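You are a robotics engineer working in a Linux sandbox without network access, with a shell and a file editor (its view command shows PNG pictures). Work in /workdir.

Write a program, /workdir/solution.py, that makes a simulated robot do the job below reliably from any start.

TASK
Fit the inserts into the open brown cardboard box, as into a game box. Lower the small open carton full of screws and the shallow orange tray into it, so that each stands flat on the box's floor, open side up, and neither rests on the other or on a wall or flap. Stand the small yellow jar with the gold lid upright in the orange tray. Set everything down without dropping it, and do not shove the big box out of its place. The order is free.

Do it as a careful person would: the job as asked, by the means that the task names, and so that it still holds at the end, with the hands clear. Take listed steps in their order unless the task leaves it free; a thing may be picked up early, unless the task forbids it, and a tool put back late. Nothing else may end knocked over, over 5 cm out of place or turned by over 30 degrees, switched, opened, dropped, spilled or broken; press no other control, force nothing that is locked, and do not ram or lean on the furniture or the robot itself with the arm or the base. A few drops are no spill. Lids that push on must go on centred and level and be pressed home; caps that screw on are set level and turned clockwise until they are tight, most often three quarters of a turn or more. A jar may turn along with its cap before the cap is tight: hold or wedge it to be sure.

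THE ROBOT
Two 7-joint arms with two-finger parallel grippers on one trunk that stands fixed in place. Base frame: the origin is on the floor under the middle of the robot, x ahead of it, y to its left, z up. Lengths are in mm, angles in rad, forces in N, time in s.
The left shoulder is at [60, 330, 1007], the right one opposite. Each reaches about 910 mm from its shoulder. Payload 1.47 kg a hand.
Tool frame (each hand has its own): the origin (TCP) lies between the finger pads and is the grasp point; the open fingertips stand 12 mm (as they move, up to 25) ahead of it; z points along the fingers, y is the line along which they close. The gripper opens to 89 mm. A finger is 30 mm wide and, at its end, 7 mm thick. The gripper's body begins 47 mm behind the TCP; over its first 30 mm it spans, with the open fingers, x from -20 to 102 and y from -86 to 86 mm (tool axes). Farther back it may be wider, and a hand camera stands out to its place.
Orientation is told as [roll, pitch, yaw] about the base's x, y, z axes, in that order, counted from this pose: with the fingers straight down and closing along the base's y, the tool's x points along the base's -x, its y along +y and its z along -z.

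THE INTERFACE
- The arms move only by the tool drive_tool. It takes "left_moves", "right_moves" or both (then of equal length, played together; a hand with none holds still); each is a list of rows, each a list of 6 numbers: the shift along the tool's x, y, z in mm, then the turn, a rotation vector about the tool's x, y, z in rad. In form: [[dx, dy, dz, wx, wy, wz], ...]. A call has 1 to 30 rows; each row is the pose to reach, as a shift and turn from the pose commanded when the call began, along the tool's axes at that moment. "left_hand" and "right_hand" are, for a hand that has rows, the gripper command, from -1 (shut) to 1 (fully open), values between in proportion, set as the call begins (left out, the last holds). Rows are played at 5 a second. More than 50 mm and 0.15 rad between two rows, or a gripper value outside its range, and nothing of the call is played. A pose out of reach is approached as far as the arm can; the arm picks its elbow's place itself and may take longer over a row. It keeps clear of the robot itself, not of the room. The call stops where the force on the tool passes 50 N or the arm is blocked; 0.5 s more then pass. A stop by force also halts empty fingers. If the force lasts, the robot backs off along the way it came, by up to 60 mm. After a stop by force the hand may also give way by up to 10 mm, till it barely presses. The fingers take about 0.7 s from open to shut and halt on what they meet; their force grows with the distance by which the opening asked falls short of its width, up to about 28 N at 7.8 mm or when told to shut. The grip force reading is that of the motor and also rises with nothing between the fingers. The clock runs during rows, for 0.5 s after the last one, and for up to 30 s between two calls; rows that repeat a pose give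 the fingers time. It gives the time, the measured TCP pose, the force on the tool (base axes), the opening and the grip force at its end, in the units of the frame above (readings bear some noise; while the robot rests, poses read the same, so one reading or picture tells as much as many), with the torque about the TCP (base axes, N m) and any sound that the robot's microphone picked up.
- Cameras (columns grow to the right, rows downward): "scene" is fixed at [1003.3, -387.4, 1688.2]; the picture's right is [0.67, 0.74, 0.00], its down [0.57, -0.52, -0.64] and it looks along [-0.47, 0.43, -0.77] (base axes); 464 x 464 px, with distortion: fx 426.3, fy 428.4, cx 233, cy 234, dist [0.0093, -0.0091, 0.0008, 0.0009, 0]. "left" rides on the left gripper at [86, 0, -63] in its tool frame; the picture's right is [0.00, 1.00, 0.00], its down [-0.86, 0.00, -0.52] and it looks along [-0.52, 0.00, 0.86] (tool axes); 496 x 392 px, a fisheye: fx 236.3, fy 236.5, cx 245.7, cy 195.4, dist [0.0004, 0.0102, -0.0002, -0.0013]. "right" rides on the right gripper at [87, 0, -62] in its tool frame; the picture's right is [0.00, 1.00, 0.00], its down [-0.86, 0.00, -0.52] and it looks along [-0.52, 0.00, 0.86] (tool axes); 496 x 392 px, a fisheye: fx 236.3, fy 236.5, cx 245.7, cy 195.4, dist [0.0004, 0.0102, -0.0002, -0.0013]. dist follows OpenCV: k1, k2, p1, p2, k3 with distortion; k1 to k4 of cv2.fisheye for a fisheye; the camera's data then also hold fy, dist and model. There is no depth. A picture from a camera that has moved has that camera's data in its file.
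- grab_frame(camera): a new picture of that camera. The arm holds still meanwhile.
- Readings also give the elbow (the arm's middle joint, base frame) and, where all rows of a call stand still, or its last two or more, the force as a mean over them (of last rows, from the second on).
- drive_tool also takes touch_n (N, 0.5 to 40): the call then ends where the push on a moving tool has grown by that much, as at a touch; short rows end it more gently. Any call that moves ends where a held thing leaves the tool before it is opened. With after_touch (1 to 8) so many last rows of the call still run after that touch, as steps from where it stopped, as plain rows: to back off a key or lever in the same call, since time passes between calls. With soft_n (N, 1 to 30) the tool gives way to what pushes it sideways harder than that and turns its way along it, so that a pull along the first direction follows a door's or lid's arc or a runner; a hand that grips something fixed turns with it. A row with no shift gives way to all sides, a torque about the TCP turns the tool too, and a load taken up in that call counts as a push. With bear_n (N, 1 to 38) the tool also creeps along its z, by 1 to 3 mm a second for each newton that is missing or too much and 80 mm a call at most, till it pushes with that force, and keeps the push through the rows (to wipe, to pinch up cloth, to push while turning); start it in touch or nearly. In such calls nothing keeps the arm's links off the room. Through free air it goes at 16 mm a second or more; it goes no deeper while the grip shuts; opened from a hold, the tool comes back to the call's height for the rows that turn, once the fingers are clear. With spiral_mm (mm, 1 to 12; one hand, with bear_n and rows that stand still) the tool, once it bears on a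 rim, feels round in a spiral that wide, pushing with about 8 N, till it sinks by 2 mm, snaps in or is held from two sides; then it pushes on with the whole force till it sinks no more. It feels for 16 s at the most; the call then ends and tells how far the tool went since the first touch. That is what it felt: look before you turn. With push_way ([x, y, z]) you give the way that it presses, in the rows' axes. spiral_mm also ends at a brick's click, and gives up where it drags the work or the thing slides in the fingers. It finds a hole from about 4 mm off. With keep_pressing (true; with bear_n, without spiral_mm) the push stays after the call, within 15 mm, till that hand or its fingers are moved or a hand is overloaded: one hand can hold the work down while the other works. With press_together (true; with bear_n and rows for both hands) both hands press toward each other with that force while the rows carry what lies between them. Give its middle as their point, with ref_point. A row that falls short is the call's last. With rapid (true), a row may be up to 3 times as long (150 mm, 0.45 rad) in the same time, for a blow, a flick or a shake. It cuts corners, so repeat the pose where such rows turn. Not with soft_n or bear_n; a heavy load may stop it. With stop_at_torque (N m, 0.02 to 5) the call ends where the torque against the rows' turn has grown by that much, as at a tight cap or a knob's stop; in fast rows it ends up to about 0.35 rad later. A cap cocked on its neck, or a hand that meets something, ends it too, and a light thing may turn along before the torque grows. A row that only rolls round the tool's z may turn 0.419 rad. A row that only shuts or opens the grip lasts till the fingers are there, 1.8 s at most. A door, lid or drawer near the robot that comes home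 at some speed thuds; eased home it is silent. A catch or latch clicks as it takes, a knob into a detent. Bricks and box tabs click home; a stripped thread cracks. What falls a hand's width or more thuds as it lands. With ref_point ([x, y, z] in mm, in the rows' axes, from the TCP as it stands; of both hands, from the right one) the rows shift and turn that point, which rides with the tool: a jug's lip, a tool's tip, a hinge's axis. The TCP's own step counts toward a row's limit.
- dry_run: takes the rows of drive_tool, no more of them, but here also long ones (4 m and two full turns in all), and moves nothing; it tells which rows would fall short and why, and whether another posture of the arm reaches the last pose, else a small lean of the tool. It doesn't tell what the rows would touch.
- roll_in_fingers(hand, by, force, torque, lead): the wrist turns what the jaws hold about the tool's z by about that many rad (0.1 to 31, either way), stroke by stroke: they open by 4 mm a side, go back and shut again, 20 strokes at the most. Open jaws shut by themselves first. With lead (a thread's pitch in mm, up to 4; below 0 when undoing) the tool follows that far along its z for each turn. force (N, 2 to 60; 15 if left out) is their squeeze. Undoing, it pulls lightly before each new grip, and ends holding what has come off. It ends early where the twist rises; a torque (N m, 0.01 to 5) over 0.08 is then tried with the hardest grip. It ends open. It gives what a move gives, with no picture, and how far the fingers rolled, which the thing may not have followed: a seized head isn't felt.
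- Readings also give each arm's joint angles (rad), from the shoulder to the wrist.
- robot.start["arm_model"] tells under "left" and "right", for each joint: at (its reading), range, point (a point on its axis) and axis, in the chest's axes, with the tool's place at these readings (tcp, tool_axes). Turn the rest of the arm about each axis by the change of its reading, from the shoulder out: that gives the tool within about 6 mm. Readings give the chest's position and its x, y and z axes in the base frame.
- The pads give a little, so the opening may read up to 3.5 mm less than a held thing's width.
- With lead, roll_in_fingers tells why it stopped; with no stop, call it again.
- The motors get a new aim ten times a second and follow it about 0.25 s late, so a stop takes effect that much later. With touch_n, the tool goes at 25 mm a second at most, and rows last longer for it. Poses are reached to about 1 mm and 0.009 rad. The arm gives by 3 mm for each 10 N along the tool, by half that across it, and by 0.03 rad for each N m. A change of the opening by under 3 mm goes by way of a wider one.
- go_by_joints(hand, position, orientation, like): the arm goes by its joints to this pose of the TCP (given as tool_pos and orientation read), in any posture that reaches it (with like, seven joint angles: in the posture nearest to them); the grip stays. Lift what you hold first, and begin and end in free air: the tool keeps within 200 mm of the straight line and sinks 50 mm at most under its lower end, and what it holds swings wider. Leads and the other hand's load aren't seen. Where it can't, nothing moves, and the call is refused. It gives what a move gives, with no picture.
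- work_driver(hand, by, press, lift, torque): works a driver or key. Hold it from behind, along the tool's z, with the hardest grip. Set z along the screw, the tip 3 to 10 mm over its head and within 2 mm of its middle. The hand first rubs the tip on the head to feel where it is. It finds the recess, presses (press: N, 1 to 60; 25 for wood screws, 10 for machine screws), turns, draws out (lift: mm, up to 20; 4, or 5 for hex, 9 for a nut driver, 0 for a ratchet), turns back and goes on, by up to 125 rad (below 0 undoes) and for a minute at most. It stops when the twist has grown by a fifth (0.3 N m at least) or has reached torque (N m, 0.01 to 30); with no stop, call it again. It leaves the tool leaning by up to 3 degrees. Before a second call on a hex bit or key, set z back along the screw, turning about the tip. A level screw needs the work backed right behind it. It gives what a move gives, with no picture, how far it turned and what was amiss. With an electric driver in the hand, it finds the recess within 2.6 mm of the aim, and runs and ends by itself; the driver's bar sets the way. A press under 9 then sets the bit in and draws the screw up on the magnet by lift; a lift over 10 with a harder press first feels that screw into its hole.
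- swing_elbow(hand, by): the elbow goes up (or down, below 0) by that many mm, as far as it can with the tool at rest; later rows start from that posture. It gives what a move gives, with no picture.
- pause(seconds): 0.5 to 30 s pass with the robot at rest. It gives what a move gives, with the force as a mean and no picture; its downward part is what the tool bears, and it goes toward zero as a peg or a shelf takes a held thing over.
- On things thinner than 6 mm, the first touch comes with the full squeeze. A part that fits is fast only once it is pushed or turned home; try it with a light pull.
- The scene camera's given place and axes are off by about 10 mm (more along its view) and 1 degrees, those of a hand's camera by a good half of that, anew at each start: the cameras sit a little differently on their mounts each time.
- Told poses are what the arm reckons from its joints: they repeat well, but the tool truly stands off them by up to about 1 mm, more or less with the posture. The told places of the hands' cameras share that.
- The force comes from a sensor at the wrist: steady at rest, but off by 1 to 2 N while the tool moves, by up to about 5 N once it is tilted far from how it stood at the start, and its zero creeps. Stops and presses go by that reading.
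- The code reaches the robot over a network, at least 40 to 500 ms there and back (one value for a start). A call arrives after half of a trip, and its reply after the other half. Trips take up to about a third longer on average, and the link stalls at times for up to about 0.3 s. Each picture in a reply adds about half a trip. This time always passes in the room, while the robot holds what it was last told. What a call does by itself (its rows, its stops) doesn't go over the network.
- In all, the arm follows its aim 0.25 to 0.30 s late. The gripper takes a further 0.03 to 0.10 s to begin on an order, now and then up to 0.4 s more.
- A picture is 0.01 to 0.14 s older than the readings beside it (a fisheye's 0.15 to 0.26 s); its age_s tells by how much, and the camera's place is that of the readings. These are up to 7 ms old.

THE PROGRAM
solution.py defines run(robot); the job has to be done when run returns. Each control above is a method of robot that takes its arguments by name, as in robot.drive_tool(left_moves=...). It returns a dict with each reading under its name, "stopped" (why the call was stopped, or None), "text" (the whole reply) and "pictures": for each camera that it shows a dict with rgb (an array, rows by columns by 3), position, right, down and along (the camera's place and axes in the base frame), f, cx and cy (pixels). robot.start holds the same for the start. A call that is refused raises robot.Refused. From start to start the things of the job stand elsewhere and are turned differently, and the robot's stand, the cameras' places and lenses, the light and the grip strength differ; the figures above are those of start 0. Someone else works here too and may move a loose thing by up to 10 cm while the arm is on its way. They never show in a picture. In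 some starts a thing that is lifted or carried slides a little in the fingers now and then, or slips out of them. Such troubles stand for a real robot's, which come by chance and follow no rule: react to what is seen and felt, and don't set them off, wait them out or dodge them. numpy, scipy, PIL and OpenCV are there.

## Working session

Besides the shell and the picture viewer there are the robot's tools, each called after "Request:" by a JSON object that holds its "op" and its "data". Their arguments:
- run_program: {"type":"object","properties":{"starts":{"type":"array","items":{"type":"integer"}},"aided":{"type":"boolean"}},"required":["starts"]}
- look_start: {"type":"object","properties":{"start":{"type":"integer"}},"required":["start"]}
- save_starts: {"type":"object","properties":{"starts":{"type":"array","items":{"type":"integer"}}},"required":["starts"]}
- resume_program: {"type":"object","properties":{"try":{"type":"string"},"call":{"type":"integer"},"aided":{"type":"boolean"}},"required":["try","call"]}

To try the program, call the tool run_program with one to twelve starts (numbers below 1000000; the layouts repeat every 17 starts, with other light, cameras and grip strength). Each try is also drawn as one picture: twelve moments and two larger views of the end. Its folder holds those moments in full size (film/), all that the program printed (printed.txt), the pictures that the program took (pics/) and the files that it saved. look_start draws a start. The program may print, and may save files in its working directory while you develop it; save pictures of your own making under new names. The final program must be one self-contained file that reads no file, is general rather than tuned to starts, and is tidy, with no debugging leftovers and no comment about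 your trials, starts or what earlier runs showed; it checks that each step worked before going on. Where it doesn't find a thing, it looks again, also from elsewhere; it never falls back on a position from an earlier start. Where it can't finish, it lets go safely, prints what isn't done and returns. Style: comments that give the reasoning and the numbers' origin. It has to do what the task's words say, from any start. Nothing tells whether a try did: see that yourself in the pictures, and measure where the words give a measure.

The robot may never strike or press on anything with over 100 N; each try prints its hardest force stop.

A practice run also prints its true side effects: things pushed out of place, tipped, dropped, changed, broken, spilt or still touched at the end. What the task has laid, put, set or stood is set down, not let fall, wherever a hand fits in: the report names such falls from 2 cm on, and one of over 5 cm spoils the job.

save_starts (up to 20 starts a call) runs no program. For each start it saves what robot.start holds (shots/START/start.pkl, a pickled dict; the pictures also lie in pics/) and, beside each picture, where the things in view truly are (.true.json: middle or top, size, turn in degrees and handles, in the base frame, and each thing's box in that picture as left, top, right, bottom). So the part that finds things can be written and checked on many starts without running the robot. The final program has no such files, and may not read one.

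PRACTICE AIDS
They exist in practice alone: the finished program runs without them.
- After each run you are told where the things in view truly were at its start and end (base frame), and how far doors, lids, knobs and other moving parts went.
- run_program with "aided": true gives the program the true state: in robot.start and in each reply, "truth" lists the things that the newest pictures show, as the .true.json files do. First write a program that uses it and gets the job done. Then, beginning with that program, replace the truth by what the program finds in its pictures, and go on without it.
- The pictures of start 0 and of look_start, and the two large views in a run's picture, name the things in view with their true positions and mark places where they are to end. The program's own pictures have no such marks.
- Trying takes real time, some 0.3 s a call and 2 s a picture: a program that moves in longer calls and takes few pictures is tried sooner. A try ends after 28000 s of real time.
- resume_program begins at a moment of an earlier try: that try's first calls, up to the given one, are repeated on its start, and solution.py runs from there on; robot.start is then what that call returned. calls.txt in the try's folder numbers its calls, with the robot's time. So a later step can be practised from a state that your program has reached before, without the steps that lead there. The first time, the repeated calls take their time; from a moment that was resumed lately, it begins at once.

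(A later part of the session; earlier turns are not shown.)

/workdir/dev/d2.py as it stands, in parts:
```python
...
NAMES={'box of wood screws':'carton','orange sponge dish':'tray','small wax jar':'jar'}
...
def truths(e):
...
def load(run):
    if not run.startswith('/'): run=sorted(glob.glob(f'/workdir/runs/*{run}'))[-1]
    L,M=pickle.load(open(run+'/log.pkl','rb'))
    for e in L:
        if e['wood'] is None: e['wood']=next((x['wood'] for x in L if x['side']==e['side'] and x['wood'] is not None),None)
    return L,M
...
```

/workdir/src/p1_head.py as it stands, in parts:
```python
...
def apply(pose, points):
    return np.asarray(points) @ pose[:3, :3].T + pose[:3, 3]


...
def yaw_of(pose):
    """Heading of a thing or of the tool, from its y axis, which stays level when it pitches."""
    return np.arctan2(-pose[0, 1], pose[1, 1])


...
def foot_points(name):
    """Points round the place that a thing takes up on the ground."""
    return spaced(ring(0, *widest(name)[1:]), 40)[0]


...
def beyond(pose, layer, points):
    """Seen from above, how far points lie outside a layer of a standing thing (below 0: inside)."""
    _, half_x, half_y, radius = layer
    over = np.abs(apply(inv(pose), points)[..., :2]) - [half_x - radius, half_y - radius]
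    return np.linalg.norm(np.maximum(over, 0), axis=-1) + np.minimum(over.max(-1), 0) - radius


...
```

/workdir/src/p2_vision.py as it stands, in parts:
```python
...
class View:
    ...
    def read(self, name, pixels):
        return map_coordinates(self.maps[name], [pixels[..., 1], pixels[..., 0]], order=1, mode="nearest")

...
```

```bash
cd /workdir && cat src/p2_vision.py
```

```text
# ---------------------------------------------------------------- pictures

def soft(value, low, high):
    """0 at low, 1 at high and a ramp between them."""
    return np.clip((value - low) / (high - low), 0, 1)


class View:
    """A picture with its camera, and its colours as measured against the bench's wood."""

    def __init__(self, picture, camera=None):
        self.picture = picture
        self.camera = camera if camera is not None else self.told_camera(picture)
        self.eye = self.camera[:3, 3]
        self.in_box = False
        rgb = picture["rgb"].astype(np.float32)
        # Logarithms turn shade, exposure and colour cast into mere offsets.
        logs = np.log(cv2.GaussianBlur(rgb, (0, 0), 0.7) + 8)
        self.maps = {"light": logs.mean(2), "grey": cv2.GaussianBlur(rgb.mean(2), (0, 0), 0.6) / 100}
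        self.chroma = np.stack([logs[..., 0] - logs[..., 1], logs[..., 2] - logs[..., 1]], -1)
        self.clear = np.ones(rgb.shape[:2], np.uint8)
        if picture.get("model") == "fisheye":
            rows, columns = np.indices(self.clear.shape)
            # The lens leaves the picture black from about 1.1 f outward.
            self.clear[np.hypot(columns - picture["cx"], rows - picture["cy"]) > 1.08 * picture["f"]] = 0

    @staticmethod
    def told_camera(picture):
        axes = np.array([picture["right"], picture["down"], picture["along"]]).T
        return pose_of(picture["position"], Rotation.from_matrix(axes).as_matrix())

    def project(self, points):
        x, y, z = np.moveaxis((points - self.eye) @ self.camera[:3, :3], -1, 0)
        picture, k = self.picture, self.picture.get("dist", np.zeros(5))
        off = np.hypot(x, y) + 1e-9
        if picture.get("model") == "fisheye":
            angle = np.minimum(np.arctan2(off, z), 1.6)
            scale = angle * np.polyval([k[3], k[2], k[1], k[0], 1], angle ** 2) / off
        else:   # the tangential terms stay under a pixel and are left out
            slope = np.minimum(off / np.maximum(z, 1), 2)
            scale = slope * np.polyval([k[4], k[1], k[0], 1], slope ** 2) / off
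        return np.stack([picture["f"] * x * scale + picture["cx"],
                         picture.get("fy", picture["f"]) * y * scale + picture["cy"]], -1)

    def read(self, name, pixels):
        return map_coordinates(self.maps[name], [pixels[..., 1], pixels[..., 0]], order=1, mode="nearest")

    def shows(self, pixels):
        return map_coordinates(self.clear, [pixels[..., 1], pixels[..., 0]], order=0, cval=0) > 0

    def outline(self, points, count=64):
        """Points on a convex body's silhouette and its direction there, anticlockwise as seen."""
        ahead = unit(points.mean(0) - self.eye)
        across = unit(np.cross(self.camera[:3, 1], ahead))
        rays = points - self.eye
        flat = rays @ np.stack([across, np.cross(ahead, across)], 1) / np.maximum(rays @ ahead, 1)[:, None]
        hull = cv2.convexHull((flat * 1000).astype(np.float32), clockwise=True, returnPoints=False)
        return spaced(points[hull[:, 0]], count)

    def mask(self, points):
        mask = np.zeros_like(self.clear)
        cv2.fillPoly(mask, [np.round(self.project(self.outline(points, 200)[0])).astype(np.int32)], 1)
        return mask

    def hide(self, points):
        """Leave out of all fits what lies behind this convex body, with 3 pixels to spare."""
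        self.clear = self.clear & (1 - cv2.dilate(self.mask(points), np.ones((7, 7), np.uint8)))

    def only_inside(self, box):
        """This view with all left out that isn't seen through the big box's open top."""
        view = copy.copy(self)
        view.in_box = True
        view.clear = self.clear & self.mask(apply(box, ring(160, *(INSIDE - 2), 1)))
        return view

    def wood_colour(self):
        """The bench's colour: the commonest among the warm, pale pixels that can lie on it."""
        cells = grid(np.arange(*REGION[:2], 10), np.arange(*REGION[2:], 10), [BENCH])
        pixels = self.project(cells)
        pixels = np.round(pixels[self.shows(pixels)]).astype(int)
        red, blue = self.chroma[pixels[:, 1], pixels[:, 0]].T
        light = self.maps["light"][pixels[:, 1], pixels[:, 0]]
        warm = (red > 0.08) & (red < 0.5) & (blue > -0.4) & (blue < 0.05) & (light > np.percentile(light, 30))
        colours = np.stack([red[warm], blue[warm]], 1)
        # The room's floor is of a like beige; the wood is the pinker of the two.
        pinkness = colours.sum(1)
        return np.median(colours[pinkness >= np.percentile(pinkness, 60)], 0)

    def sort_colours(self, wood):
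        """For each thing a map of how much each pixel has its colour (0 to 1)."""
        red, blue = np.moveaxis(self.chroma - wood, -1, 0)
        light = self.maps["light"]
        # Grey, and not near anything green or blue, such as the figures on a lit display.
        tinted = cv2.GaussianBlur(soft(-red, 0.38, 0.5), (0, 0), 5)
        neutral = soft(-red, 0.06, 0.16) * soft(blue, -0.2, -0.05) * soft(tinted, 0.08, 0.02)
        # The heap of screws is speckled whichever way one reads it; a mere edge is so only across itself.
        across, down = np.gradient(light)
        xx, xy, yy = (cv2.GaussianBlur(part, (0, 0), 4) for part in (across ** 2, across * down, down ** 2))
        speckle = np.sqrt(np.maximum((xx + yy) / 2 - np.hypot((xx - yy) / 2, xy), 0))
        glare = soft(self.maps["grey"], 2.25, 2.45)   # the gold lid can mirror a lamp
        self.maps.update(
            red=red, blue=blue,
            tray=soft(red, 0.12, 0.4),
            carton=neutral * (0.4 + 0.6 * soft(speckle, 0.02, 0.045)),
            jar=np.maximum(soft(-blue, 0.15, 0.45) * soft(-red, -0.35, -0.15), 0.8 * glare),
            box=soft(-blue, 0.04, 0.14) * soft(blue, -0.65, -0.45) * soft(-red, -0.25, -0.1))


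# ---------------------------------------------------------------- fitting edges

def rim_edge(pose, layer, count):
    points, way = spaced(ring(*layer), count)
    return apply(pose, points), way @ pose[:3, :3].T


def edges_of(name, pose, view):
    """A thing's telling edges: (points, anticlockwise directions, weights of the maps, signed).

    Where it is signed, the weighted sum of the maps rises outward across the edge.
    """
    if name == "tray":
        return [(*view.outline(apply(pose, form_points(name)), 120), {"red": -1}, True)]
    if name == "carton" and view.in_box:   # its white walls take on the box's brown; the grey screws don't
        return [(*rim_edge(pose, (54, 51.5, 32, 8), 120), {"red": 1.5, "blue": -1.5}, True)]
    if name == "carton":   # dark inside, and white card or wood around it
        return [(*rim_edge(pose, (54, 50.3, 31, 8), 120), {"light": 1}, True),
                (*view.outline(apply(pose, form_points(name)), 60), {"red": 1.5, "blue": -1.5}, True)]
    if name == "jar":      # the lid mirrors the room, so its edges may have either sign
        anyhow = {"light": 0.7, "red": 1, "blue": 1}
        return [(*view.outline(apply(pose, form_points(name)), 80), anyhow, False),
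                (*rim_edge(pose, (72.5, 22, 22, 22), 50), anyhow, False)]
    # The box's rim is a light band 6 mm wide, and its floor meets the walls in a change of shade.
    return [(*rim_edge(pose, (160, *(INSIDE + 0.8), 1), 160), {"light": 1}, True),
            (*rim_edge(pose, (160, *(INSIDE + 6.2), 1), 100), {"light": 0.5, "red": 1.5, "blue": 1.5}, False),
            (*floor_edge(pose, view), {"light": 1.5}, False)]


def floor_edge(pose, view):
    points, way = rim_edge(pose, (6, *INSIDE, 1), 80)
    seen = seen_through_top(pose, view.eye, points)
    return points[seen], way[seen]


def seen_through_top(box, eye, points):
    """Whether the line from each point in the box to the eye passes inside the rim."""
    share = np.clip((RIM - points[..., 2]) / np.maximum(eye[2] - points[..., 2], 1), 0, 1)
    crossing = apply(inv(box), points + share[..., None] * (eye - points))
    return np.all(np.abs(crossing[..., :2]) < INSIDE - 2, axis=-1)


def edge_normals(view, points, way):
    """Where edge points fall in the picture, and the edge's outward normal there."""
    pixels = view.project(points)
    along = unit(view.project(points + way) - pixels)
    return pixels, np.stack([-along[..., 1], along[..., 0]], -1)


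def contrast(view, pixels, normals, weights, signed, gap=1.25):
    steps = [weight * (view.read(name, pixels + gap * normals) - view.read(name, pixels - gap * normals))
             for name, weight in weights.items()]
    return sum(steps) if signed else np.sqrt(sum(step ** 2 for step in steps))


def edge_score(view, edges, shifts, gap=1.25):
    """How well the picture's edges follow the model's, for each shift of the model."""
    total = 0
    for points, way, weights, signed in edges:
        pixels = view.project(points + shifts[:, None])
        steps = contrast(view, pixels, edge_normals(view, points, way)[1], weights, signed, gap)
        total = total + (np.tanh(steps / 0.3) * view.shows(pixels)).sum(1)
    return total


def find_edges(view, edges, reach):
    """For each model point in sight the picture's edge within reach pixels along its normal."""
    offsets = np.arange(-reach - 1, reach + 1.1, 0.25)
    found = []
    for points, way, weights, signed in edges:
        pixels, normals = edge_normals(view, points, way)
        line = pixels[:, None] + offsets[:, None] * normals[:, None]
        steps = contrast(view, line, normals[:, None], weights, signed)
        liked = steps * np.exp(-0.5 * (offsets / (1.2 * reach)) ** 2)   # of like edges, the nearer
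        best = liked.argmax(1)
        peak = steps[np.arange(len(best)), best]
        crest = np.clip(steps - 0.7 * peak[:, None], 0, None) * (np.abs(offsets - offsets[best, None]) < 1.6)
        offset = crest @ offsets / (crest.sum(1) + 1e-9)
        weight = soft(peak, 0.04, 0.2) * (np.abs(offsets[best]) <= reach)
        columns = (points, pixels + offset[:, None] * normals, normals, weight)
        found.append([column[view.shows(line).all(1)] for column in columns])
    return [np.concatenate(column) for column in zip(*found)]


def fit(view, edges_at, start, leeway, pivot=(0, 0, 0), reaches=(6, 4, 3, 2, 2)):
    """Move a model till its edges lie on the picture's: gives its pose and the share that agree.

    leeway is how far it may be expected to move along and about its own axes, turning about pivot.
    """
    leeway, pivot = np.array(leeway, float), np.array(pivot, float)

    def placed(move):
        axes = turn(move[3:] * leeway[3:])
        return start @ pose_of(move[:3] * leeway[:3] + pivot - axes @ pivot, axes)

    move = np.zeros(6)
    for reach in reaches:
        points, seen, normals, weight = find_edges(view, edges_at(placed(move)), reach)
        if len(points) < 20:
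            return start, 0.0
        own = apply(inv(placed(move)), points)

        def misses(move):
            return ((view.project(apply(placed(move), own)) - seen) * normals).sum(1)

        for _ in range(3):
            miss = misses(move)
            slopes = np.stack([(misses(move + 1e-3 * axis) - miss) / 1e-3 for axis in np.eye(6)], 1)
            trust = weight / (1 + (miss / (0.4 * reach)) ** 2)
            move = move - np.linalg.solve(slopes.T * trust @ slopes + np.eye(6), slopes.T * trust @ miss + move)
    return placed(move), float(np.mean((np.abs(misses(move)) < 1.3) & (weight > 0.2)))


# ---------------------------------------------------------------- finding things

def likely_places(view, name, base, near, radius):
    """Where a patch of the thing's colour and about its size shows, best first."""
    xs, ys = np.arange(*REGION[:2], 6.0), np.arange(*REGION[2:], 6.0)
    cells = grid(xs, ys, [base + middle_of(name)[2]]).reshape(len(xs), len(ys), 3)
    pixels = view.project(cells)
    shown = view.shows(pixels).astype(float)
    colour = view.read(name, pixels) * shown
    width = FORMS[name][0][2] / 6

    def mean_over(size):
        return cv2.GaussianBlur(colour, (0, 0), size) / np.maximum(cv2.GaussianBlur(shown, (0, 0), size), 0.5)

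    patch = mean_over(0.7 * width) - 0.8 * mean_over(1.8 * width)
    if near is not None:
        patch[np.linalg.norm(cells[..., :2] - near[:2], axis=-1) > radius] = 0
    peaks = (patch == maximum_filter(patch, int(1.5 * width) + 2)) & (patch > 0.04)
    return cells[peaks][np.argsort(-patch[peaks])][:6, :2]


def colour_score(view, name, pose, shifts):
    """How much more of the thing's colour lies inside its silhouette than around it, for each shift."""
    edge, way = view.outline(apply(pose, form_points(name)), 40)
    outward, middle = unit(np.cross(edge - view.eye, way)), edge.mean(0)
    margin = 2 + FORMS[name][0][2] / 12
    # The tray's floor may be all glare, so its walls count the more.
    core = 0.15 if name == "tray" else 0.6
    bands = [(edge - 0.7 * margin * outward, 1 - core), (middle + (edge - middle) * np.resize([[0.3], [0.65]], (40, 1)), core),
             (edge + margin * outward, -0.8)]
    score = 0
    for points, weight in bands:
        pixels = view.project(points + shifts[:, None])
        shown = view.shows(pixels)
        score = score + weight * (view.read(name, pixels) * shown).sum(1) / np.maximum(shown.sum(1), 26)
    return score


def best_shift(score, poses, span, step):
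    """The best of these poses on a level grid around them."""
    offsets = np.arange(-span, span + step / 2, step)
    shifts = grid(offsets, offsets, [0])
    scores = np.array([score(pose, shifts) for pose in poses])
    which, where = np.unravel_index(scores.argmax(), scores.shape)
    return pose_of(shifts[where]) @ poses[which]


def settle(view, name, rough, span=10, swing=0.12):
    """From a standing thing's rough pose its exact one, and a score: 1 for a perfect match."""
    turns = [0] if name == "jar" else np.linspace(-swing, swing, 2 * int(swing / (0.02 if name == "box" else 0.04)) + 1)
    pose = best_shift(lambda pose, shifts: edge_score(view, edges_of(name, pose, view), shifts),
                      [rough @ level(0, 0, 0, angle) for angle in turns], span, 2.0)
    # A little play in height and lean takes up what is left of the camera's own error.
    pose, support = fit(view, lambda pose: edges_of(name, pose, view), pose,
                        [10, 10, 0.3, 0, 0, 0 if name == "jar" else 0.1], reaches=(4, 3, 2, 2))
    pose = level(*pose[:2, 3], rough[2, 3], yaw_of(pose))
    return pose, support, colour_score(view, name, pose, np.zeros((1, 3)))[0]


def rough_things(view, name, base, near, radius):
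    """Rough poses of a small thing, by the fit of its silhouette to the patches of its colour."""
    size = FORMS[name][0][2]
    yaws = [0] if name == "jar" else np.arange(18) * np.pi / 18
    for x, y in likely_places(view, name, base, near, radius):
        rough = best_shift(lambda pose, shifts: colour_score(view, name, pose, shifts),
                           [level(x, y, base, yaw) for yaw in yaws], 0.6 * size, 0.1 * size)
        if colour_score(view, name, rough, np.zeros((1, 3)))[0] > 0.1:
            yield rough


def rough_boxes(view, near, radius):
    """Rough poses of the big box: where, at the rim's height, a light rectangle frames cardboard."""
    step = 3.0
    limits = np.reshape(REGION, (2, 2)) if near is None else near[:2, None] + np.array([-1, 1]) * (radius + 160)
    xs, ys = (np.arange(*limit, step) for limit in limits)
    cells = grid(xs, ys, [RIM]).reshape(len(xs), len(ys), 3)
    pixels = view.project(cells)
    shown = view.shows(pixels)
    slopes = np.array(np.gradient(cv2.GaussianBlur(view.read("light", pixels), (0, 0), 0.7)))
    slopes *= shown / (np.hypot(*slopes) + 0.05)
    colour = (view.read("box", pixels) - 0.4) * shown
    around = grid(*[np.arange(-52, 53) * step] * 2, [0]).reshape(105, 105, 3)
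    yaws, scores = np.arange(0, np.pi, 0.035), []
    for yaw in yaws:
        beyond = (np.abs(around @ turn(yaw * UP))[..., :2] - INSIDE - 1).max(-1)
        inside = soft(-beyond, -step, step)
        score = cv2.filter2D(colour, -1, inside / inside.sum(), borderType=cv2.BORDER_CONSTANT)
        for slope, outward in zip(slopes, np.gradient(-inside)):
            score += cv2.filter2D(slope, -1, outward * step / (4 * INSIDE.sum()), borderType=cv2.BORDER_CONSTANT)
        scores.append(score)
    score, which = np.max(scores, 0), np.argmax(scores, 0)
    peaks = score == maximum_filter(score, 9)
    for k in np.argsort(-score[peaks])[:4]:
        yield level(*cells[peaks][k, :2], BENCH, yaws[which[peaks][k]])


def search(view, name, guess=None):
    """The poses in which the thing may be standing in this view, with their scores, best first.

    With a guess, the search keeps to its height and to 150 mm around it; else to the bench.
    """
    base, near = (BENCH, None) if guess is None else (guess[2, 3], guess[:3, 3])
    if name == "box":
        roughs, span, swing = list(rough_boxes(view, near, 150)), 18, 0.04
    else:   # the jar's label isn't of its lid's colour, so its rough pose is the rougher
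        roughs, span, swing = list(rough_things(view, name, base, near, 150)), 24 if name == "jar" else 16, 0.16
    found = [settle(view, name, rough, span, swing) for rough in roughs + ([] if guess is None else [guess])]
    return sorted(found, key=lambda item: -item[1] * item[2])


def slid(hold, x, z, pitch):
    """A held thing's pose in tool axes after it has slid and swung between the pads."""
    return pose_of([x, 0, z], turn([0, pitch, 0])) @ hold


def settle_held(view, name, tool, hold):
    """The pose in tool axes of a thing between the fingers, and the share of its edges that agree."""
    slides = grid(np.arange(-20, 20.1, 2), [0], np.arange(-10, 26.1, 2))
    pitches = np.linspace(-0.48, 0.48, 25)
    scores = []
    for pitch in pitches:
        pose, shifts = tool @ slid(hold, 0, 0, pitch), slides @ tool[:3, :3].T
        scores.append(edge_score(view, edges_of(name, pose, view), shifts, gap=3.5)
                      + 60 * colour_score(view, name, pose, shifts))
    which, where = np.unravel_index(np.argmax(scores), (len(pitches), len(slides)))
    found = []
    for start in (hold, slid(hold, slides[where, 0], slides[where, 2], pitches[which])):
        moved, support = fit(view, lambda moved: edges_of(name, moved @ start, view), tool,
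                             [3, 0.5, 3, 0, 0.04, 0], reaches=(6, 4, 3, 3))
        found.append((inv(tool) @ moved @ start, support))
    # A slide is believed only if it explains the picture clearly better.
    return found[1] if found[1][1] > found[0][1] + 0.06 else found[0]


# ---------------------------------------------------------------- the hand cameras' mounts

def finger_edges(pose):
    """The straight stretches of the open fingers' silhouette as the hand's camera sees them."""
    stretches = [((15.3, 47, 10.5), (15.3, 50.5, 10.5), 4),       # end of the finger
                 ((-11, 44.5, 10.6), (11, 44.5, 10.6), 8),        # end of the pad
                 ((-14.1, 44.5, -23), (-14.1, 44.5, 6), 10),      # far side of the pad
                 ((15.3, 52.1, 7), (15.3, 52.1, -3), 6),          # near side of the finger
                 ((8.2, 58.4, -5), (8.2, 58.4, -23), 8)]          # near side of its thick part
    points = np.vstack([np.linspace(start, end, count) for start, end, count in stretches])
    way = np.vstack([np.tile(unit(np.subtract(start, end)), (count, 1)) for start, end, count in stretches])
    points, way = np.vstack([points, points * [1, -1, 1]]), np.vstack([way, way * [-1, 1, -1]])
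    return [(apply(pose, points), way @ pose[:3, :3].T, {"grey": 2}, True)]


def true_mount(picture, told_mount):
    """The camera's true pose in tool axes, from where the open fingers appear; None if unclear.

    The told mount is off by some 6 mm and 0.01 rad, more than the room in the box allows.
    """
    view = View(picture, told_mount)
    shifts = grid(*[np.arange(-18, 18.1, 1.5)] * 3)
    (points, way, _, _), = finger_edges(np.eye(4))
    pixels, normals = view.project(points + shifts[:, None]), edge_normals(view, points, way)[1]
    darker = view.read("light", pixels + 3 * normals) - view.read("light", pixels - 3 * normals)
    start = pose_of(shifts[np.clip(darker, -0.7, 0.7).mean(1).argmax()])
    seen, support = fit(view, finger_edges, start, [10, 10, 10, 0.012, 0.012, 0.012],
                        pivot=view.eye - start[:3, 3], reaches=(4, 3, 2, 2))
    return inv(seen) @ told_mount if support > 0.7 else None
```

```bash
cd /workdir && cat src/p3_arm.py
```

```text
# ---------------------------------------------------------------- the arms

class Trouble(Exception):
    """A step has not worked; the message tells what was seen or felt."""


class Arm:
    """One arm with its hand and its camera."""

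    def __init__(self, robot, side):
        self.robot, self.side = robot, side
        self.sign = 1 if side == "left" else -1
        self.shoulder = np.add(robot.start["chest position"], [60, 330 * self.sign, 0])
        self.reply = robot.start
        self.told_mount = inv(self.tool) @ View.told_camera(robot.start["pictures"][side])
        self.mount = self.told_mount
        self.wood = None
        self.least_width = 0   # while it carries a thing: the opening under which that has been lost

    def reading(self, name):
        return np.asarray(self.reply[f"{self.side}_{name}"], float)

    @property
    def place(self):
        return self.reading("tool_pos")

    @property
    def tool(self):
        return pose_of(self.place, Rotation.from_euler("xyz", self.reading("orientation")).as_matrix() @ DOWN)

    @property
    def width(self):
        return float(self.reading("grip_width"))

    @property
    def holding(self):
        return self.least_width > 0

    def polar(self, place):
        """Bearing, level distance and height of a place from the shoulder."""
        x, y, z = place - self.shoulder
        return np.array([np.arctan2(y, x), np.hypot(x, y), z])

    def wrist_turn(self, pose):
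        """The tool's heading against the arm's; the last joint can't pass 0 or a full turn."""
        return (yaw_of(pose) - self.polar(pose[:3, 3])[0]) % (2 * np.pi)

    def lean(self, place):
        """The least outward lean of the fingers with which the arm reaches a place.

        By the arm's model the wrist lies 247 mm behind the TCP and 76 mm inward of the tool's
        axis; 638 mm from the shoulder to the wrist still leaves the elbow a little bent.
        """
        _, distance, height = self.polar(place)
        leans = np.linspace(0, 0.7, 141)
        spans = np.hypot(distance - 247 * np.sin(leans) - 76 * np.cos(leans),
                         height + 247 * np.cos(leans) - 76 * np.sin(leans))
        return leans[np.argmax(spans <= max(638, spans.min()))]

    def leaned(self, pose):
        """The pose as the arm can take it."""
        place = pose[:3, 3]
        bearing = self.polar(place)[0]
        return pose_of(place, turn(self.lean(place) * np.array([np.sin(bearing), -np.cos(bearing), 0])) @ pose[:3, :3])

    def path_to(self, goal, step):
        """Poses at most step apart that swing round the shoulder and keep the wrist off its limit."""
        start = self.tool
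        # The last joint's reading tells on which side of its limit the wrist is.
        by_joint = self.sign * self.reading("joint angles")[6] + np.pi
        first = by_joint + wrap(self.wrist_turn(start) - by_joint)
        last = self.wrist_turn(goal)
        if abs(wrap(last - first)) < 0.2:
            last = first + wrap(last - first)
        ends = np.array([[*self.polar(start[:3, 3]), first], [*self.polar(goal[:3, 3]), last]])

        def plain(share):
            bearing, distance, height, wrist = ends[0] + share * (ends[1] - ends[0])
            place = self.shoulder + [distance * np.cos(bearing), distance * np.sin(bearing), height]
            return self.leaned(pointing_down(*place, bearing + wrist))

        tilts = [rotation_between(plain(0), start), rotation_between(plain(1), self.leaned(goal))]
        fine = [plain(share) @ pose_of([0, 0, 0], turn(tilts[0] + share * (tilts[1] - tilts[0])))
                for share in np.linspace(0, 1, 300)]
        # A row may turn by 0.15 rad; 0.11 leaves room for rounding to these poses.
        rows = np.cumsum([0] + [max(np.linalg.norm((b - a)[:3, 3]) / step, np.linalg.norm(rotation_between(a, b)) / 0.11)
                                for a, b in zip(fine, fine[1:])])
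        count = int(rows[-1]) + 1
        return [fine[k] for k in np.searchsorted(rows, np.linspace(0, rows[-1], count + 1)[1:])]

    def play(self, poses, opening=None, **options):
        """Drive through these poses; True if a touch ended it."""
        if opening is not None:
            options[f"{self.side}_hand"] = 2 * opening / 89 - 1
        for first in range(0, len(poses), 30):
            start = self.tool
            rows = [[*(inv(start) @ pose)[:3, 3].tolist(), *rotation_between(start, pose).tolist()]
                    for pose in poses[first:first + 30]]
            self.reply = self.robot.drive_tool(**{f"{self.side}_moves": rows}, **options)
            stopped = self.reply["stopped"]
            if self.width < self.least_width:
                self.least_width = 0
                raise Trouble("it slipped out of the fingers")
            if stopped and "as much as was asked" in stopped:
                return True
            if stopped:
                raise Trouble(f"the arm stopped: {stopped}")
        return False

    def go(self, goal, step=36, opening=None, **options):
        """Move the tool to a pose, step mm a row; True if a touch ended the move before."""
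        for _ in range(3):
            poses = self.path_to(goal, step)
            # The last pose is repeated since the arm follows late and pictures are late too.
            if self.play(poses + poses[-1:], opening, **options):
                return True
            if np.linalg.norm(self.place - goal[:3, 3]) < 2.5 and np.linalg.norm(rotation_between(self.tool, poses[-1])) < 0.03:
                return False
        raise Trouble(f"the {self.side} arm doesn't reach {goal[:3, 3].round()}")

    def rise(self, height, step=25):
        """Straight up, if the tool is lower than that."""
        if self.place[2] < height - 5:
            self.go(pointing_down(*self.place[:2], height, yaw_of(self.tool)), step)

    def straighten(self):
        """Bring the elbow back over the line from shoulder to wrist.

        Left to itself it sags sideways from move to move, till the shoulder winds round to its stop.
        """
        if abs(self.reading("joint angles")[2]) > 0.25:
            self.reply = self.robot.swing_elbow(hand=self.side, by=200)
        joints = self.reading("joint angles")
        facing = -self.sign * self.polar(self.place)[0]
        if abs(joints[0] - facing) > 1.3 and not self.holding:
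            self.go(self.lookout(*UNWIND))
            facing, wrist = -self.sign * self.polar(self.place)[0], self.wrist_turn(self.tool) - np.pi
            self.reply = self.robot.go_by_joints(
                hand=self.side, position=self.place.tolist(), orientation=self.reading("orientation").tolist(),
                like=[facing, -0.3, 0, 1.9, 0, 1.6, self.sign * wrist])

    def travel(self, goal, step=36, opening=None):
        """To a pose at or over the carrying height, by a way that stays over it."""
        self.rise(CARRY)
        self.straighten()
        self.go(goal, step, opening)

    def grip(self, opening):
        self.least_width = 0
        self.play([self.tool] * 4, opening)

    def picture(self):
        return self.robot.grab_frame(camera=self.side)["pictures"][self.side]

    def look(self):
        """What the hand's camera shows beside the hand itself."""
        view = View(self.picture(), self.tool @ self.mount)
        for block in finger_blocks(self.width) + [BODY]:
            view.hide(apply(self.tool, block))
        if self.wood is None:
            self.wood = view.wood_colour()
        view.sort_colours(self.wood)
        return view

    def lookout(self, x, y, z, yaw):
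        """A pose given for the left arm, mirrored for the right one."""
        return pointing_down(x, self.sign * y, z, self.sign * yaw)

    def calibrate(self):
        """Find the camera's true mount; a dark background may hide the fingers, so try several."""
        for lookout in LOOKOUTS:
            self.travel(self.lookout(*lookout), opening=89)
            mount = true_mount(self.picture(), self.told_mount)
            if mount is not None:
                self.mount = mount
                return
        raise Trouble(f"the {self.side} camera doesn't show its fingers clearly")

    def park(self):
        self.rise(PARK[2])
        self.travel(self.lookout(*PARK))
```

```bash
cd /workdir && cat src/p4_job.py; cat dev/hook.py
```

```text
# ---------------------------------------------------------------- the job

# The tray goes in first, since the jar needs it and the carton is then set beside it.
ORDER = ["tray", "carton", "jar"]

# How each thing is taken: the TCP's height over its foot, the places (x, y) of its middle in tool
# axes, the openings before and after, and the range of openings read while it is held.
# The tray is nearly as wide as the open jaws, so one long wall is pinched; the heavy carton is
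# straddled at its middle. Both sit a little toward the camera, which needs the room in the box.
Grip = namedtuple("Grip", "height places approach release widths")
GRIPS = {
    "tray": Grip(31, [(x, y) for x in (12, 30, 45) for y in (41, -41)], 30, 16, (1.2, 7)),
    "carton": Grip(40, [(4, 0), (14, 0)], 89, 79, (58, 77)),
    "jar": Grip(58, [(0, 0)], 70, 55, (37, 48)),
}
HOVER = 70    # the fingertips then pass 35 mm over the tallest thing, the jar
TOUCH = 3     # just over the force sensor's error in motion

# The least share of agreeing edges and the least colour score with which a close look is believed.
CONVINCING = {"tray": (0.6, 0.5), "carton": (0.5, 0.45), "jar": (0.62, 0.15), "box": (0.62, 0.35)}


def base_in_box(name):
    return FLOOR + (TRAY_FLOOR[0] if name == "jar" else 0)


def apart(first, second):
    return np.linalg.norm((first - second)[:2, 3])


def convincing(name, support, colour, strictness=1.0):
    return support > strictness * CONVINCING[name][0] and colour > strictness * CONVINCING[name][1]


def spot(view, name, guess, strictness=1.0):
    """The thing's pose in a close look, near a guess of it; None if it isn't there."""
    for pose, support, colour in search(view, name, guess):
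        if convincing(name, support, colour, strictness):
            # Each form looks the same after half a turn; keep the heading that the guess had.
            return pose @ level(0, 0, 0, np.pi * (np.cos(yaw_of(pose) - yaw_of(guess)) < 0))
    return None


class Job:
    """What is known of the bench, and the steps that fill the box."""

    def __init__(self, robot):
        self.robot = robot
        self.arms = [Arm(robot, "right"), Arm(robot, "left")]
        self.arm = self.arms[0]   # the one at work; the other is parked
        self.surveys = []
        self.box = None
        self.outside = {}         # poses of the things on the bench
        self.inside = {}          # poses of the things in the box
        self.taken = set()        # things that have been lifted, and so may be in the box
        self.doubted = []         # poses that a closer look didn't bear out
        self.blocked = []         # grasps at which the hand met something

    def use(self, arm):
        if arm is not self.arm:
            self.arm.park()
            self.arm = arm

    def use_nearer(self, pose):
        self.use(min(self.arms, key=lambda arm: arm.polar(pose[:3, 3])[1]))

    # ------------------------------------------------------------ looking

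    def survey(self):
        """Calibrate both cameras, look over the bench and find the box."""
        for arm in self.arms:
            self.arm = arm
            arm.calibrate()
            self.surveys.append(arm.look())
            arm.park()
        self.box = self.find("box")
        self.outside = {name: pose for name in ORDER for pose in self.likeliest(self.surveys, name)[:1]}

    def views_of_bench(self):
        """The surveys at hand first; then, as long as more are asked for, new ones from elsewhere."""
        yield self.surveys
        for lookout in LOOKOUTS:
            for arm in sorted(self.arms, key=lambda arm: arm is not self.arm):
                self.use(arm)
                arm.travel(arm.lookout(*lookout), opening=89)
                yield [arm.look()]
        self.arm.park()
        scene = View(self.robot.grab_frame(camera="scene")["pictures"]["scene"])
        scene.sort_colours(scene.wood_colour())
        yield [scene]

    def likeliest(self, views, name):
        """The two best guesses at a thing's pose from these views of the whole bench."""
        def may_stand(place):
            # Within an arm's reach, and beside the box rather than among the tall things at the bench's back.
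            return min(arm.lean(place + 40 * UP) for arm in self.arms) < 0.55 and (
                name == "box" or 0 < beyond(self.box, FORMS["box"][0], place) < 560)

        # Far off, a thing is a few pixels wide and much else looks like it.
        found = [(support * colour * min(1, 550 / np.linalg.norm(pose[:3, 3] - view.eye)), pose)
                 for view in views for pose, support, colour in search(view, name)
                 if support * colour > 0.15 and may_stand(pose[:3, 3])]
        return [pose for _, pose in sorted(found, key=lambda item: -item[0])[:2]]

    def guesses(self, name):
        """Poses that are worth a close look, the likeliest first."""
        if name in self.outside:
            yield self.outside.pop(name)
        for views in self.views_of_bench():
            yield from self.likeliest(views, name)

    def find(self, name):
        """The pose of the box, or of a thing on the bench, as seen from right above it."""
        for guess in self.guesses(name):
            for _ in range(3):
                self.use_nearer(guess)
                try:
                    self.arm.travel(self.viewpoint(name, guess), opening=89)
                except Trouble:
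                    break
                pose = spot(self.arm.look(), name, guess)
                if pose is None or any(apart(pose, old) < 25 for old in self.doubted):
                    break
                if apart(pose, guess) < 15:   # seen in the same place from two viewpoints
                    return pose
                guess = pose
        self.doubted.clear()
        raise Trouble(f"the {name} is nowhere to be seen")

    def viewpoint(self, name, pose):
        """From where a thing is looked at: over its grasp, or for the box with all its rim in view."""
        if name == "box":
            crosswise = np.pi + wrap(2 * (yaw_of(pose) - np.pi / 2)) / 2
            return pointing_down(*pose[:2, 3], RIM + 110, crosswise)
        tool = self.choose_grasp(name, pose)[0]
        return raised(tool, HIGH - tool[2, 3])

    def look_into_box(self, held=None):
        """Measure the box anew; gives the view of its inside. held is (name, pose in tool axes)."""
        # A thing that hangs to one side of the fingers is held aside of the box's middle, so as to hide less.
        aside = held[1][1, 3] if held else 0
        elsewhere = None
        for shift in ([0, aside, 25 if held else 0], [-30, 1.5 * aside, -20], [-10, 60, -10], [-10, -60, -10], [20, 0, -30]):
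            self.arm.travel(self.viewpoint("box", self.box) @ pose_of(shift), 25, None if held else 89)
            view = self.arm.look()
            if held:
                view.hide(apply(self.arm.tool @ held[1], form_points(held[0])))
            box, support, _ = settle(view, "box", self.box, 6, 0.02)
            if support < 0.53 or apart(box, self.box) > 6:
                # It has been moved, or too little of it shows: believe only what two views agree on.
                box, before = spot(view, "box", self.box), elsewhere
                elsewhere = box
                if box is None or before is None or apart(box, before) > 5:
                    continue
            self.box = box
            return view.only_inside(box)
        raise Trouble("the box can't be made out")

    def inspect(self):
        """With an empty hand, see what stands in the box."""
        view = self.look_into_box()
        for name in reversed(ORDER):   # the taller things hide parts of the tray
            if name in self.taken:
                guess = self.inside.pop(name, raised(self.box, base_in_box(name) - BENCH))
                pose = spot(view, name, guess)
                if pose is not None:
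                    self.inside[name] = pose
                    view.hide(apply(pose, form_points(name)))

    def fault(self, name):
        """What is wrong with a thing as last seen; None if it stands as asked. 3 mm are measuring error."""
        if name not in self.inside:
            return f"the {name} isn't seen standing in the box"
        foot = apply(self.inside[name], foot_points(name))
        if name == "jar":
            if "tray" not in self.inside or beyond(self.inside["tray"], TRAY_FLOOR, foot).max() > 3:
                return "the jar isn't standing in the tray"
        elif beyond(self.box, (0, *INSIDE, 0), foot).max() > 3:
            return f"the {name} leans on a wall"
        elif name == "carton" and "tray" in self.inside and beyond(self.inside["tray"], widest("tray"), foot).min() < -3:
            return "the carton rests on the tray"
        return None

    # ------------------------------------------------------------ planning

    def room_for(self, points, name):
        """The least level distance from these points to the box and to the things other than name."""
        points = points[points[:, 2] < RIM + 8]
        if name in self.inside:
            gaps = [-beyond(self.box, (0, *INSIDE, 0), points)]
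        else:   # the flaps hang outward from the rim down to half its height
            _, (waist, *bulge, _), top = FORMS["box"]
            gaps = [beyond(self.box, top, points) - np.interp(points[:, 2] - BENCH, [waist, top[0]], [bulge[0] - top[1], 0])]
        for other, pose in {**self.outside, **self.inside}.items():
            if other != name:
                gaps.append(beyond(pose, widest(other), points[points[:, 2] < top_of(other, pose) + 3]))
        return np.concatenate(gaps).min()

    def awkwardness(self, tool):
        """A cost, weighed like mm of room, for a wrist near its limit, a long turn and a far reach."""
        wrist = self.arm.wrist_turn(tool)
        swing = abs(wrist - self.arm.wrist_turn(self.arm.tool))
        return 100 * (abs(wrap(wrist)) < 0.35) + abs(wrist - np.pi) + 1.5 * swing + 100 * self.arm.lean(tool[:3, 3])

    def choose_grasp(self, name, pose):
        """The roomiest grasp: the tool's pose, the thing's pose in tool axes and the room left."""
        grip, options = GRIPS[name], []
        hand = hand_points(grip.approach)
        for spin in np.arange(0, 2 * np.pi - 0.01, np.pi / 8 if name == "jar" else np.pi):
            for x, y in grip.places:
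                hold = pose_of([x, y, grip.height], DOWN)
                tool = pose @ level(0, 0, 0, spin) @ inv(hold)
                room = self.room_for(apply(tool, hand), name)
                blocked = any(apart(tool, old) < 10 and abs(wrap(yaw_of(tool) - yaw_of(old))) < 0.3 for old in self.blocked)
                # With the tray on the hand's outer side, it goes to this arm's own end of the box.
                cost = self.awkwardness(tool) + 0.5 * x + 0.15 * self.arm.sign * y + 40 * blocked
                options.append((min(room, 25) + 4 * min(room - 8, 0) - cost, tool, hold, room))
        return max(options, key=lambda option: option[0])[1:]

    def choose_slot(self, name, hold):
        """Where the tool sets a held thing down level with the most room on all sides, and that room.

        The hand has to go in with it. The tray stands across one end, 13 mm from the wall; that leaves
        just enough for the open hand round the carton beside it and for the hand over the jar in it.
        """
        shifts = grid([-65, 65] if name == "tray" else np.arange(-90, 90.1, 1.5), np.arange(-60, 60.1, 1.5), [0])
        options = []
        for spin in np.arange(4) * np.pi / 2:
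            thing = level(0, 0, base_in_box(name) - BENCH, spin)
            foot = apply(thing, foot_points(name))
            hand = apply(thing @ inv(hold), hand_points(GRIPS[name].release))
            points = np.vstack([foot, hand[hand[:, 2] < RIM - BENCH + 5]])
            gaps = [*(INSIDE - (points.max(0) + shifts)[:, :2]).T, *(INSIDE + (points.min(0) + shifts)[:, :2]).T]
            for other, pose in self.inside.items():
                pose = inv(self.box) @ pose
                if (name, other) == ("jar", "tray"):
                    gaps.append(-beyond(pose, TRAY_FLOOR, foot + shifts[:, None]).max(1))
                else:
                    low = points[points[:, 2] < top_of(other, pose)]
                    low = cv2.convexHull(low[:, :2].astype(np.float32))[:, 0]
                    low = spaced(np.c_[low, np.zeros(len(low))], 40)[0]
                    gaps.append(beyond(pose, widest(other), low + shifts[:, None]).min(1))
            # A soft minimum, so that the wider gaps are shared out evenly too.
            roominess = -4 * np.log(np.exp(-np.array(gaps) / 4).sum(0))
            best = roominess.argmax()
            tool = self.box @ pose_of(shifts[best]) @ thing @ inv(hold)
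            options.append((roominess[best] - 0.3 * self.awkwardness(tool), tool, np.min(gaps, 0)[best]))
        return max(options, key=lambda option: option[0])[1:]

    # ------------------------------------------------------------ moving things

    def see_again(self, name, pose, strictness):
        view = self.arm.look()
        known = self.inside if name in self.inside else self.outside
        seen = spot(view.only_inside(self.box) if name in self.inside else view, name, pose, strictness)
        if seen is None:
            if strictness > 0.7:
                self.doubted.append(pose)
            raise Trouble("it isn't seen where it was")
        known[name] = seen
        return seen

    def pick(self, name):
        """Take a thing up to the carrying height; gives where the tool took it and its pose in tool axes."""
        if name not in self.inside:
            self.outside[name] = self.find(name)
        arm, grip, pose = self.arm, GRIPS[name], {**self.outside, **self.inside}[name]
        tool, hold, room = self.choose_grasp(name, pose)
        if room < 0:
            raise Trouble("there is no room for the hand beside it")
        arm.travel(raised(tool, CARRY - tool[2, 3]), opening=grip.approach)
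        arm.go(raised(tool, HOVER), 20)
        seen = self.see_again(name, pose, 0.85)
        if apart(seen, pose) > 8:
            raise Trouble("it has been moved")
        if name == "jar":
            seen = level(*seen[:3, 3], yaw_of(pose))
        tool = seen @ inv(pose) @ tool
        arm.go(raised(tool, HOVER - 5))
        touched = arm.go(tool, 10, touch_n=TOUCH)
        # It may have been moved even now, so look once more. From so near, the plain forms match less well.
        if apart(self.see_again(name, seen, 0.55), seen) > 7:
            raise Trouble("it has been moved")
        if touched and arm.place[2] > tool[2, 3] + 3:
            self.blocked.append(tool)
            raise Trouble("the hand met something on its way down")
        arm.grip(0)
        if not grip.widths[0] < arm.width < grip.widths[1]:
            arm.grip(grip.approach)
            raise Trouble("the fingers didn't shut on it as they should")
        arm.least_width = grip.widths[0]
        self.taken.add(name)
        self.inside.pop(name, None)
        return tool, hold

    def lower(self, tool):
        """Lower the held thing to this pose of the tool; gives how far over it a touch was felt, or None."""
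        arm = self.arm
        arm.travel(raised(tool, CARRY - tool[2, 3]), 25)
        # The last 15 mm go slowly, since the arm stops a quarter of a second late.
        if arm.go(raised(tool, 15), 10, touch_n=TOUCH) or arm.go(raised(tool, -10), 2, touch_n=TOUCH):
            return arm.place[2] - tool[2, 3]
        return None

    def release(self, name):
        self.arm.grip(GRIPS[name].release)
        self.arm.rise(CARRY, 15)

    def put_in(self, name, hold):
        """Set the held thing down in its place in the box."""
        for _ in range(3):
            self.look_into_box((name, hold))
            tool, room = self.choose_slot(name, hold)
            if room < 2:
                raise Trouble("there is no room for it in the box")
            early = self.lower(tool)
            # A thing that has slid in the fingers lands a little early; on the tray's rim it would be 19 mm.
            if early is not None and early < 14:
                self.outside.pop(name, None)
                self.inside[name] = tool @ hold
                self.release(name)
                return
        raise Trouble("it doesn't go in as it is held")

    def insert(self, name):
        """Bring one thing into its place in the box, or else back to where it was."""
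        origin, hold = self.pick(name)
        try:
            self.arm.go(raised(origin, 20), 8)
            self.put_in(name, hold)
        finally:
            if self.arm.holding:
                self.lower(origin)
                self.release(name)

    def work(self):
        self.survey()
        tries = dict.fromkeys(ORDER, 0)
        while True:
            wanted = [name for name in ORDER if self.fault(name) and tries[name] < 6]
            if not wanted or (wanted == ["jar"] and self.fault("tray")):
                return
            name = wanted[0]
            tries[name] += 1
            try:
                self.insert(name)
            except Trouble as trouble:
                if self.arm.holding:
                    raise
                print(f"{name}: {trouble}")
                self.arm.rise(CARRY, 15)
            if name in self.taken:
                self.inspect()


def run(robot):
    job = Job(robot)
    try:
        job.work()
    except (Trouble, robot.Refused) as trouble:
        print(f"Giving up: {trouble}")
    job.arm.park()
    faults = [job.fault(name) for name in ORDER if job.fault(name)]
    print("Not done: " + "; ".join(faults) if faults else "Done: carton and tray stand in the box, the jar in the tray.")


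# DEV HOOK
import pickle, sys, traceback
LOG = []
_run, _look, _spot, _picture, _play = run, Arm.look, spot, Arm.picture, Arm.play
def _caller():
    return "/".join(f.name for f in traceback.extract_stack()[-6:-2] if not f.name.startswith("_") and f.name not in ("run", "work", "<module>"))
def picture2(self):
    r = self.robot.grab_frame(camera=self.side)
    LOG.append(dict(tag=_caller(), side=self.side, tool=self.tool, width=self.width, mount=self.mount, told=self.told_mount, wood=self.wood,
                    pic=r["pictures"][self.side], truth=r.get("truth"), time=self.reply["time"], spots=[], force=self.reading("wrist_force")))
    return r["pictures"][self.side]
def spot2(view, name, guess, *a):
    pose = _spot(view, name, guess, *a)
    LOG[-1]["spots"].append((name, guess, pose))
    return pose
MOVES = []
EXTRA = []
def play2(self, poses, opening=None, **options):
    try:
        return _play(self, poses, opening, **options)
    finally:
        MOVES.append((self.reply["time"], self.side, poses[-1][:3, 3].round(1), self.place, self.width, self.reading("wrist_force"), self.reply["stopped"], _caller()))
        EXTRA.append((self.reading("joint angles"), self.reading("elbow"), self.reply["text"]))
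Arm.picture, spot, Arm.play = picture2, spot2, play2
_release = Job.release
def release2(self, name):
    self.arm.picture()
    _release(self, name)
Job.release = release2
def run(robot):
    try:
        _run(robot)
    finally:
        pickle.dump((LOG, MOVES), open("log.pkl", "wb"))
        pickle.dump(EXTRA, open("extra.pkl", "wb"))
```

```bash
cd /workdir && cat dev/d2.py | head -80; ls shots | head -40; ls runs | tail -15; cat dev/sum.py
```

```text
import pickle,glob,sys,os
for f in sorted(glob.glob('/workdir/src/p*.py')): exec(open(f).read())
np.set_printoptions(precision=2,suppress=True,linewidth=170)
NAMES={'box of wood screws':'carton','orange sponge dish':'tray','small wax jar':'jar'}
H={'carton':26,'tray':11,'jar':35}
def truths(e):
    T={}
    for x in e['truth'] or []:
        if x['name'] in NAMES and 'centre' in x and 'yaw' in x:
            n=NAMES[x['name']]; c=x['centre']; T[n]=level(c[0],c[1],c[2]-H[n],np.radians(x['yaw'])); T[n+'_tilt']=x['tilt']
        if x['name']=='open cardboard box' and 'box' not in T:
            a=np.radians(x['yaw']); T['box']=level(*x['centre'][:2],850,a)@pose_of([-2.1,2.8,0])
        if x['name']=='carton': T['box']=level(*x['top'][:2],850,np.radians(x['yaw']))
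    return T
def load(run):
    if not run.startswith('/'): run=sorted(glob.glob(f'/workdir/runs/*{run}'))[-1]
    L,M=pickle.load(open(run+'/log.pkl','rb'))
    for e in L:
        if e['wood'] is None: e['wood']=next((x['wood'] for x in L if x['side']==e['side'] and x['wood'] is not None),None)
    return L,M
def mkview(e):
    v=View(e['pic'],e['tool']@e['mount'])
    for b in finger_blocks(e['width'])+[BODY]: v.hide(apply(e['tool'],b))
    v.sort_colours(e['wood'] if e['wood'] is not None else v.wood_colour()); return v
def draw(v,edges,im=None,k=1,col=(0,255,0)):
    if im is None: im=cv2.resize(v.picture['rgb'][:,:,::-1],None,fx=k,fy=k,interpolation=cv2.INTER_CUBIC)
    for e in edges:
        for u in v.project(e[0]): cv2.circle(im,tuple(((u+.5)*k).astype(int)),1,col,-1)
    return im
def montage(ims,n=3):
    while len(ims)%n: ims.append(ims[0]*0)
    cv2.imwrite('/workdir/dev/v.png',np.vstack([np.hstack(ims[i:i+n]) for i in range(0,len(ims),n)]))
OLD=sorted(glob.glob('/workdir/dev/old/*'))
0
1
10
11
12
13
14
15
16
2
3
4
5
6
7
8
9
010_start30
011_start30
012_start30
013_start30
013_start37
013_start38
013_start39
013_start40
013_start41
013_start42
013_start44
013_start45
013_start46
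013_start47
013_start48
exec(open('/workdir/dev/d2.py').read())
for run in sorted(sum((glob.glob(f'/workdir/runs/{a}_start*') for a in sys.argv[1:]),[])):
    L,M=load(run); last={}; out=[]; err={}
    for i,e in enumerate(L):
        T=truths(e)
        for n in ('tray','carton','jar','box'):
            if n not in T: continue
            held=n!="box" and (T[n][2,3]>865 or (e["tag"].endswith("put_in") and apart(T[n],e["tool"])<{"tray":50,"carton":25,"jar":12}[n] and abs(e["width"]-{"tray":3,"carton":72,"jar":44}[n])<9))
            if held:
                h=inv(e['tool'])@apply(T[n],middle_of(n)).tolist().__add__([1]); out.append(f"{n[0]}H{h[:3].round().astype(int)}t{T[n+'_tilt']:.0f}"); last.pop(n,None); continue
            if n in last and apart(last[n],T[n])>2.5: out.append(f"MOVED {n} pic{i} {e['tag'][-14:]} z{e['tool'][2,3]:.0f} {last[n][:2,3].round()}->{T[n][:2,3].round()} {np.degrees(wrap(yaw_of(T[n])-yaw_of(last[n]))):.0f}")
            last[n]=T[n]
        for n,g,p in e['spots']:
            if p is None: out.append(f'None:{n}@{i}')
            elif n in T: err[n]=max(err.get(n,0),round(float(apart(p,T[n])),1))
    td=[f"{place[2]-goal[2]-10:.1f}/{F[2]:.0f}N" for t,side,goal,place,w,F,stop,tag in M if stop]
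    print(run[-11:],*out,'err',*err.values(),'touch',*td)
```

```bash
cd /workdir && python3 - <<'P'
import json,glob,numpy as np
for s in range(17):
    fs=glob.glob(f'shots/{s}/pics/*scene*.true.json')
    if not fs: print(s,'none'); continue
    d=json.load(open(fs[0]))
    if s==0: print(json.dumps(d)[:2500])
P
```

```text
{"time_s": 0.0, "things": [{"name": "box of wood screws", "centre": [675.0, 423.0, 876.0], "size": [112.0, 72.0, 52.0], "yaw": -135.0, "tilt": 0, "foot_top_z": [850.0, 902.0], "box": [346, 186, 394, 220]}, {"name": "orange sponge dish", "centre": [605.0, -302.0, 861.0], "size": [125.0, 85.0, 22.0], "yaw": 170.0, "tilt": 0, "foot_top_z": [850.0, 872.0], "box": [97, 330, 160, 402]}, {"name": "small wax jar", "centre": [550.0, -410.0, 885.0], "size": [44.0, 44.0, 70.0], "yaw": -90.0, "tilt": 0, "foot_top_z": [850.0, 920.0], "box": [49, 364, 79, 393]}, {"name": "orange sponge dish", "top": [605.0, -302.0, 853.0], "size": [112.0, 72.0], "yaw": 170.0}, {"name": "open cardboard box", "centre": [549.0, 73.0, 930.0], "size": [288.0, 227.0, 160.0], "yaw": 85.0, "tilt": 0, "foot_top_z": [850.0, 1010.0], "box": [170, 162, 315, 304]}, {"name": "wax jar lid", "centre": [550.0, -410.0, 918.0], "size": [45.0, 45.0, 11.0], "yaw": -90.0, "tilt": 0, "foot_top_z": [912.0, 923.0], "box": [44, 356, 71, 382]}, {"name": "brass hub cover", "centre": [755.0, -10.0, 877.0], "size": [88.0, 88.0, 12.0], "yaw": -89.0, "tilt": 0, "foot_top_z": [870.0, 883.0], "box": [261, 304, 302, 342]}]}
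```

```bash
cd /workdir && python3 - <<'P'
exec(open('/workdir/dev/d2.py').read())
import json
for s in range(17):
    things={}
    for f in glob.glob(f'shots/{s}/pics/*.true.json'):
        for x in json.load(open(f))['things']:
            if 'centre' in x: things[x['name']]=x
    T=truths({'truth':list(things.values())})
    o=[]
    for n in ('box','tray','carton','jar'):
        if n in T:
            o.append(f"{n} {T[n][:2,3].round()} {np.degrees(yaw_of(T[n])):.0f}")
            if n!='box' and 'box' in T:
                o[-1]+=f" gap {beyond(T['box'],(0,143,113,30),apply(T[n],foot_points(n))).min():.0f}"
    print(s,' | '.join(o), [(k,v['centre'][:2],v['foot_top_z'][1]) for k,v in things.items() if k not in NAMES and k not in('open cardboard box','wax jar lid')])
P
```

```text
0 box [546.  71.] 85 | tray [ 605. -302.] 170 gap 177 | carton [675. 423.] -135 gap 157 | jar [ 550. -410.] -90 gap 314 [('brass hub cover', [755.0, -10.0], 883.0)]
1 box [551. 108.] 99 | tray [ 521. -222.] 35 gap 117 | carton [707. 536.] -23 gap 251 | jar [ 550. -360.] -90 gap 298 []Traceback (most recent call last):
  File "<stdin>", line 15, in <module>
KeyError: 'foot_top_z'
```

```bash
cd /workdir && python3 - <<'P'
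exec(open('/workdir/dev/d2.py').read())
import json
for s in range(17):
    things={}
    for f in glob.glob(f'shots/{s}/pics/*.true.json'):
        for x in json.load(open(f))['things']:
            if 'centre' in x: things[x['name']]=x
    T=truths({'truth':list(things.values())})
    o=[]
    for n in ('box','tray','carton','jar'):
        if n in T:
            o.append(f"{n} {T[n][:2,3].round()} {np.degrees(yaw_of(T[n])):.0f}")
            if n!='box' and 'box' in T:
                o[-1]+=f" gap {beyond(T['box'],(0,143,113,30),apply(T[n],foot_points(n))).min():.0f}"
    print(s,' | '.join(o), [(k[:10],v['centre'][:2],v['size'][2]) for k,v in things.items() if k not in NAMES and k not in('open cardboard box','wax jar lid','brass hub cover')])
P
```

```text
0 box [546.  71.] 85 | tray [ 605. -302.] 170 gap 177 | carton [675. 423.] -135 gap 157 | jar [ 550. -410.] -90 gap 314 []
1 box [551. 108.] 99 | tray [ 521. -222.] 35 gap 117 | carton [707. 536.] -23 gap 251 | jar [ 550. -360.] -90 gap 298 []Traceback (most recent call last):
  File "<stdin>", line 15, in <module>
KeyError: 'size'
```

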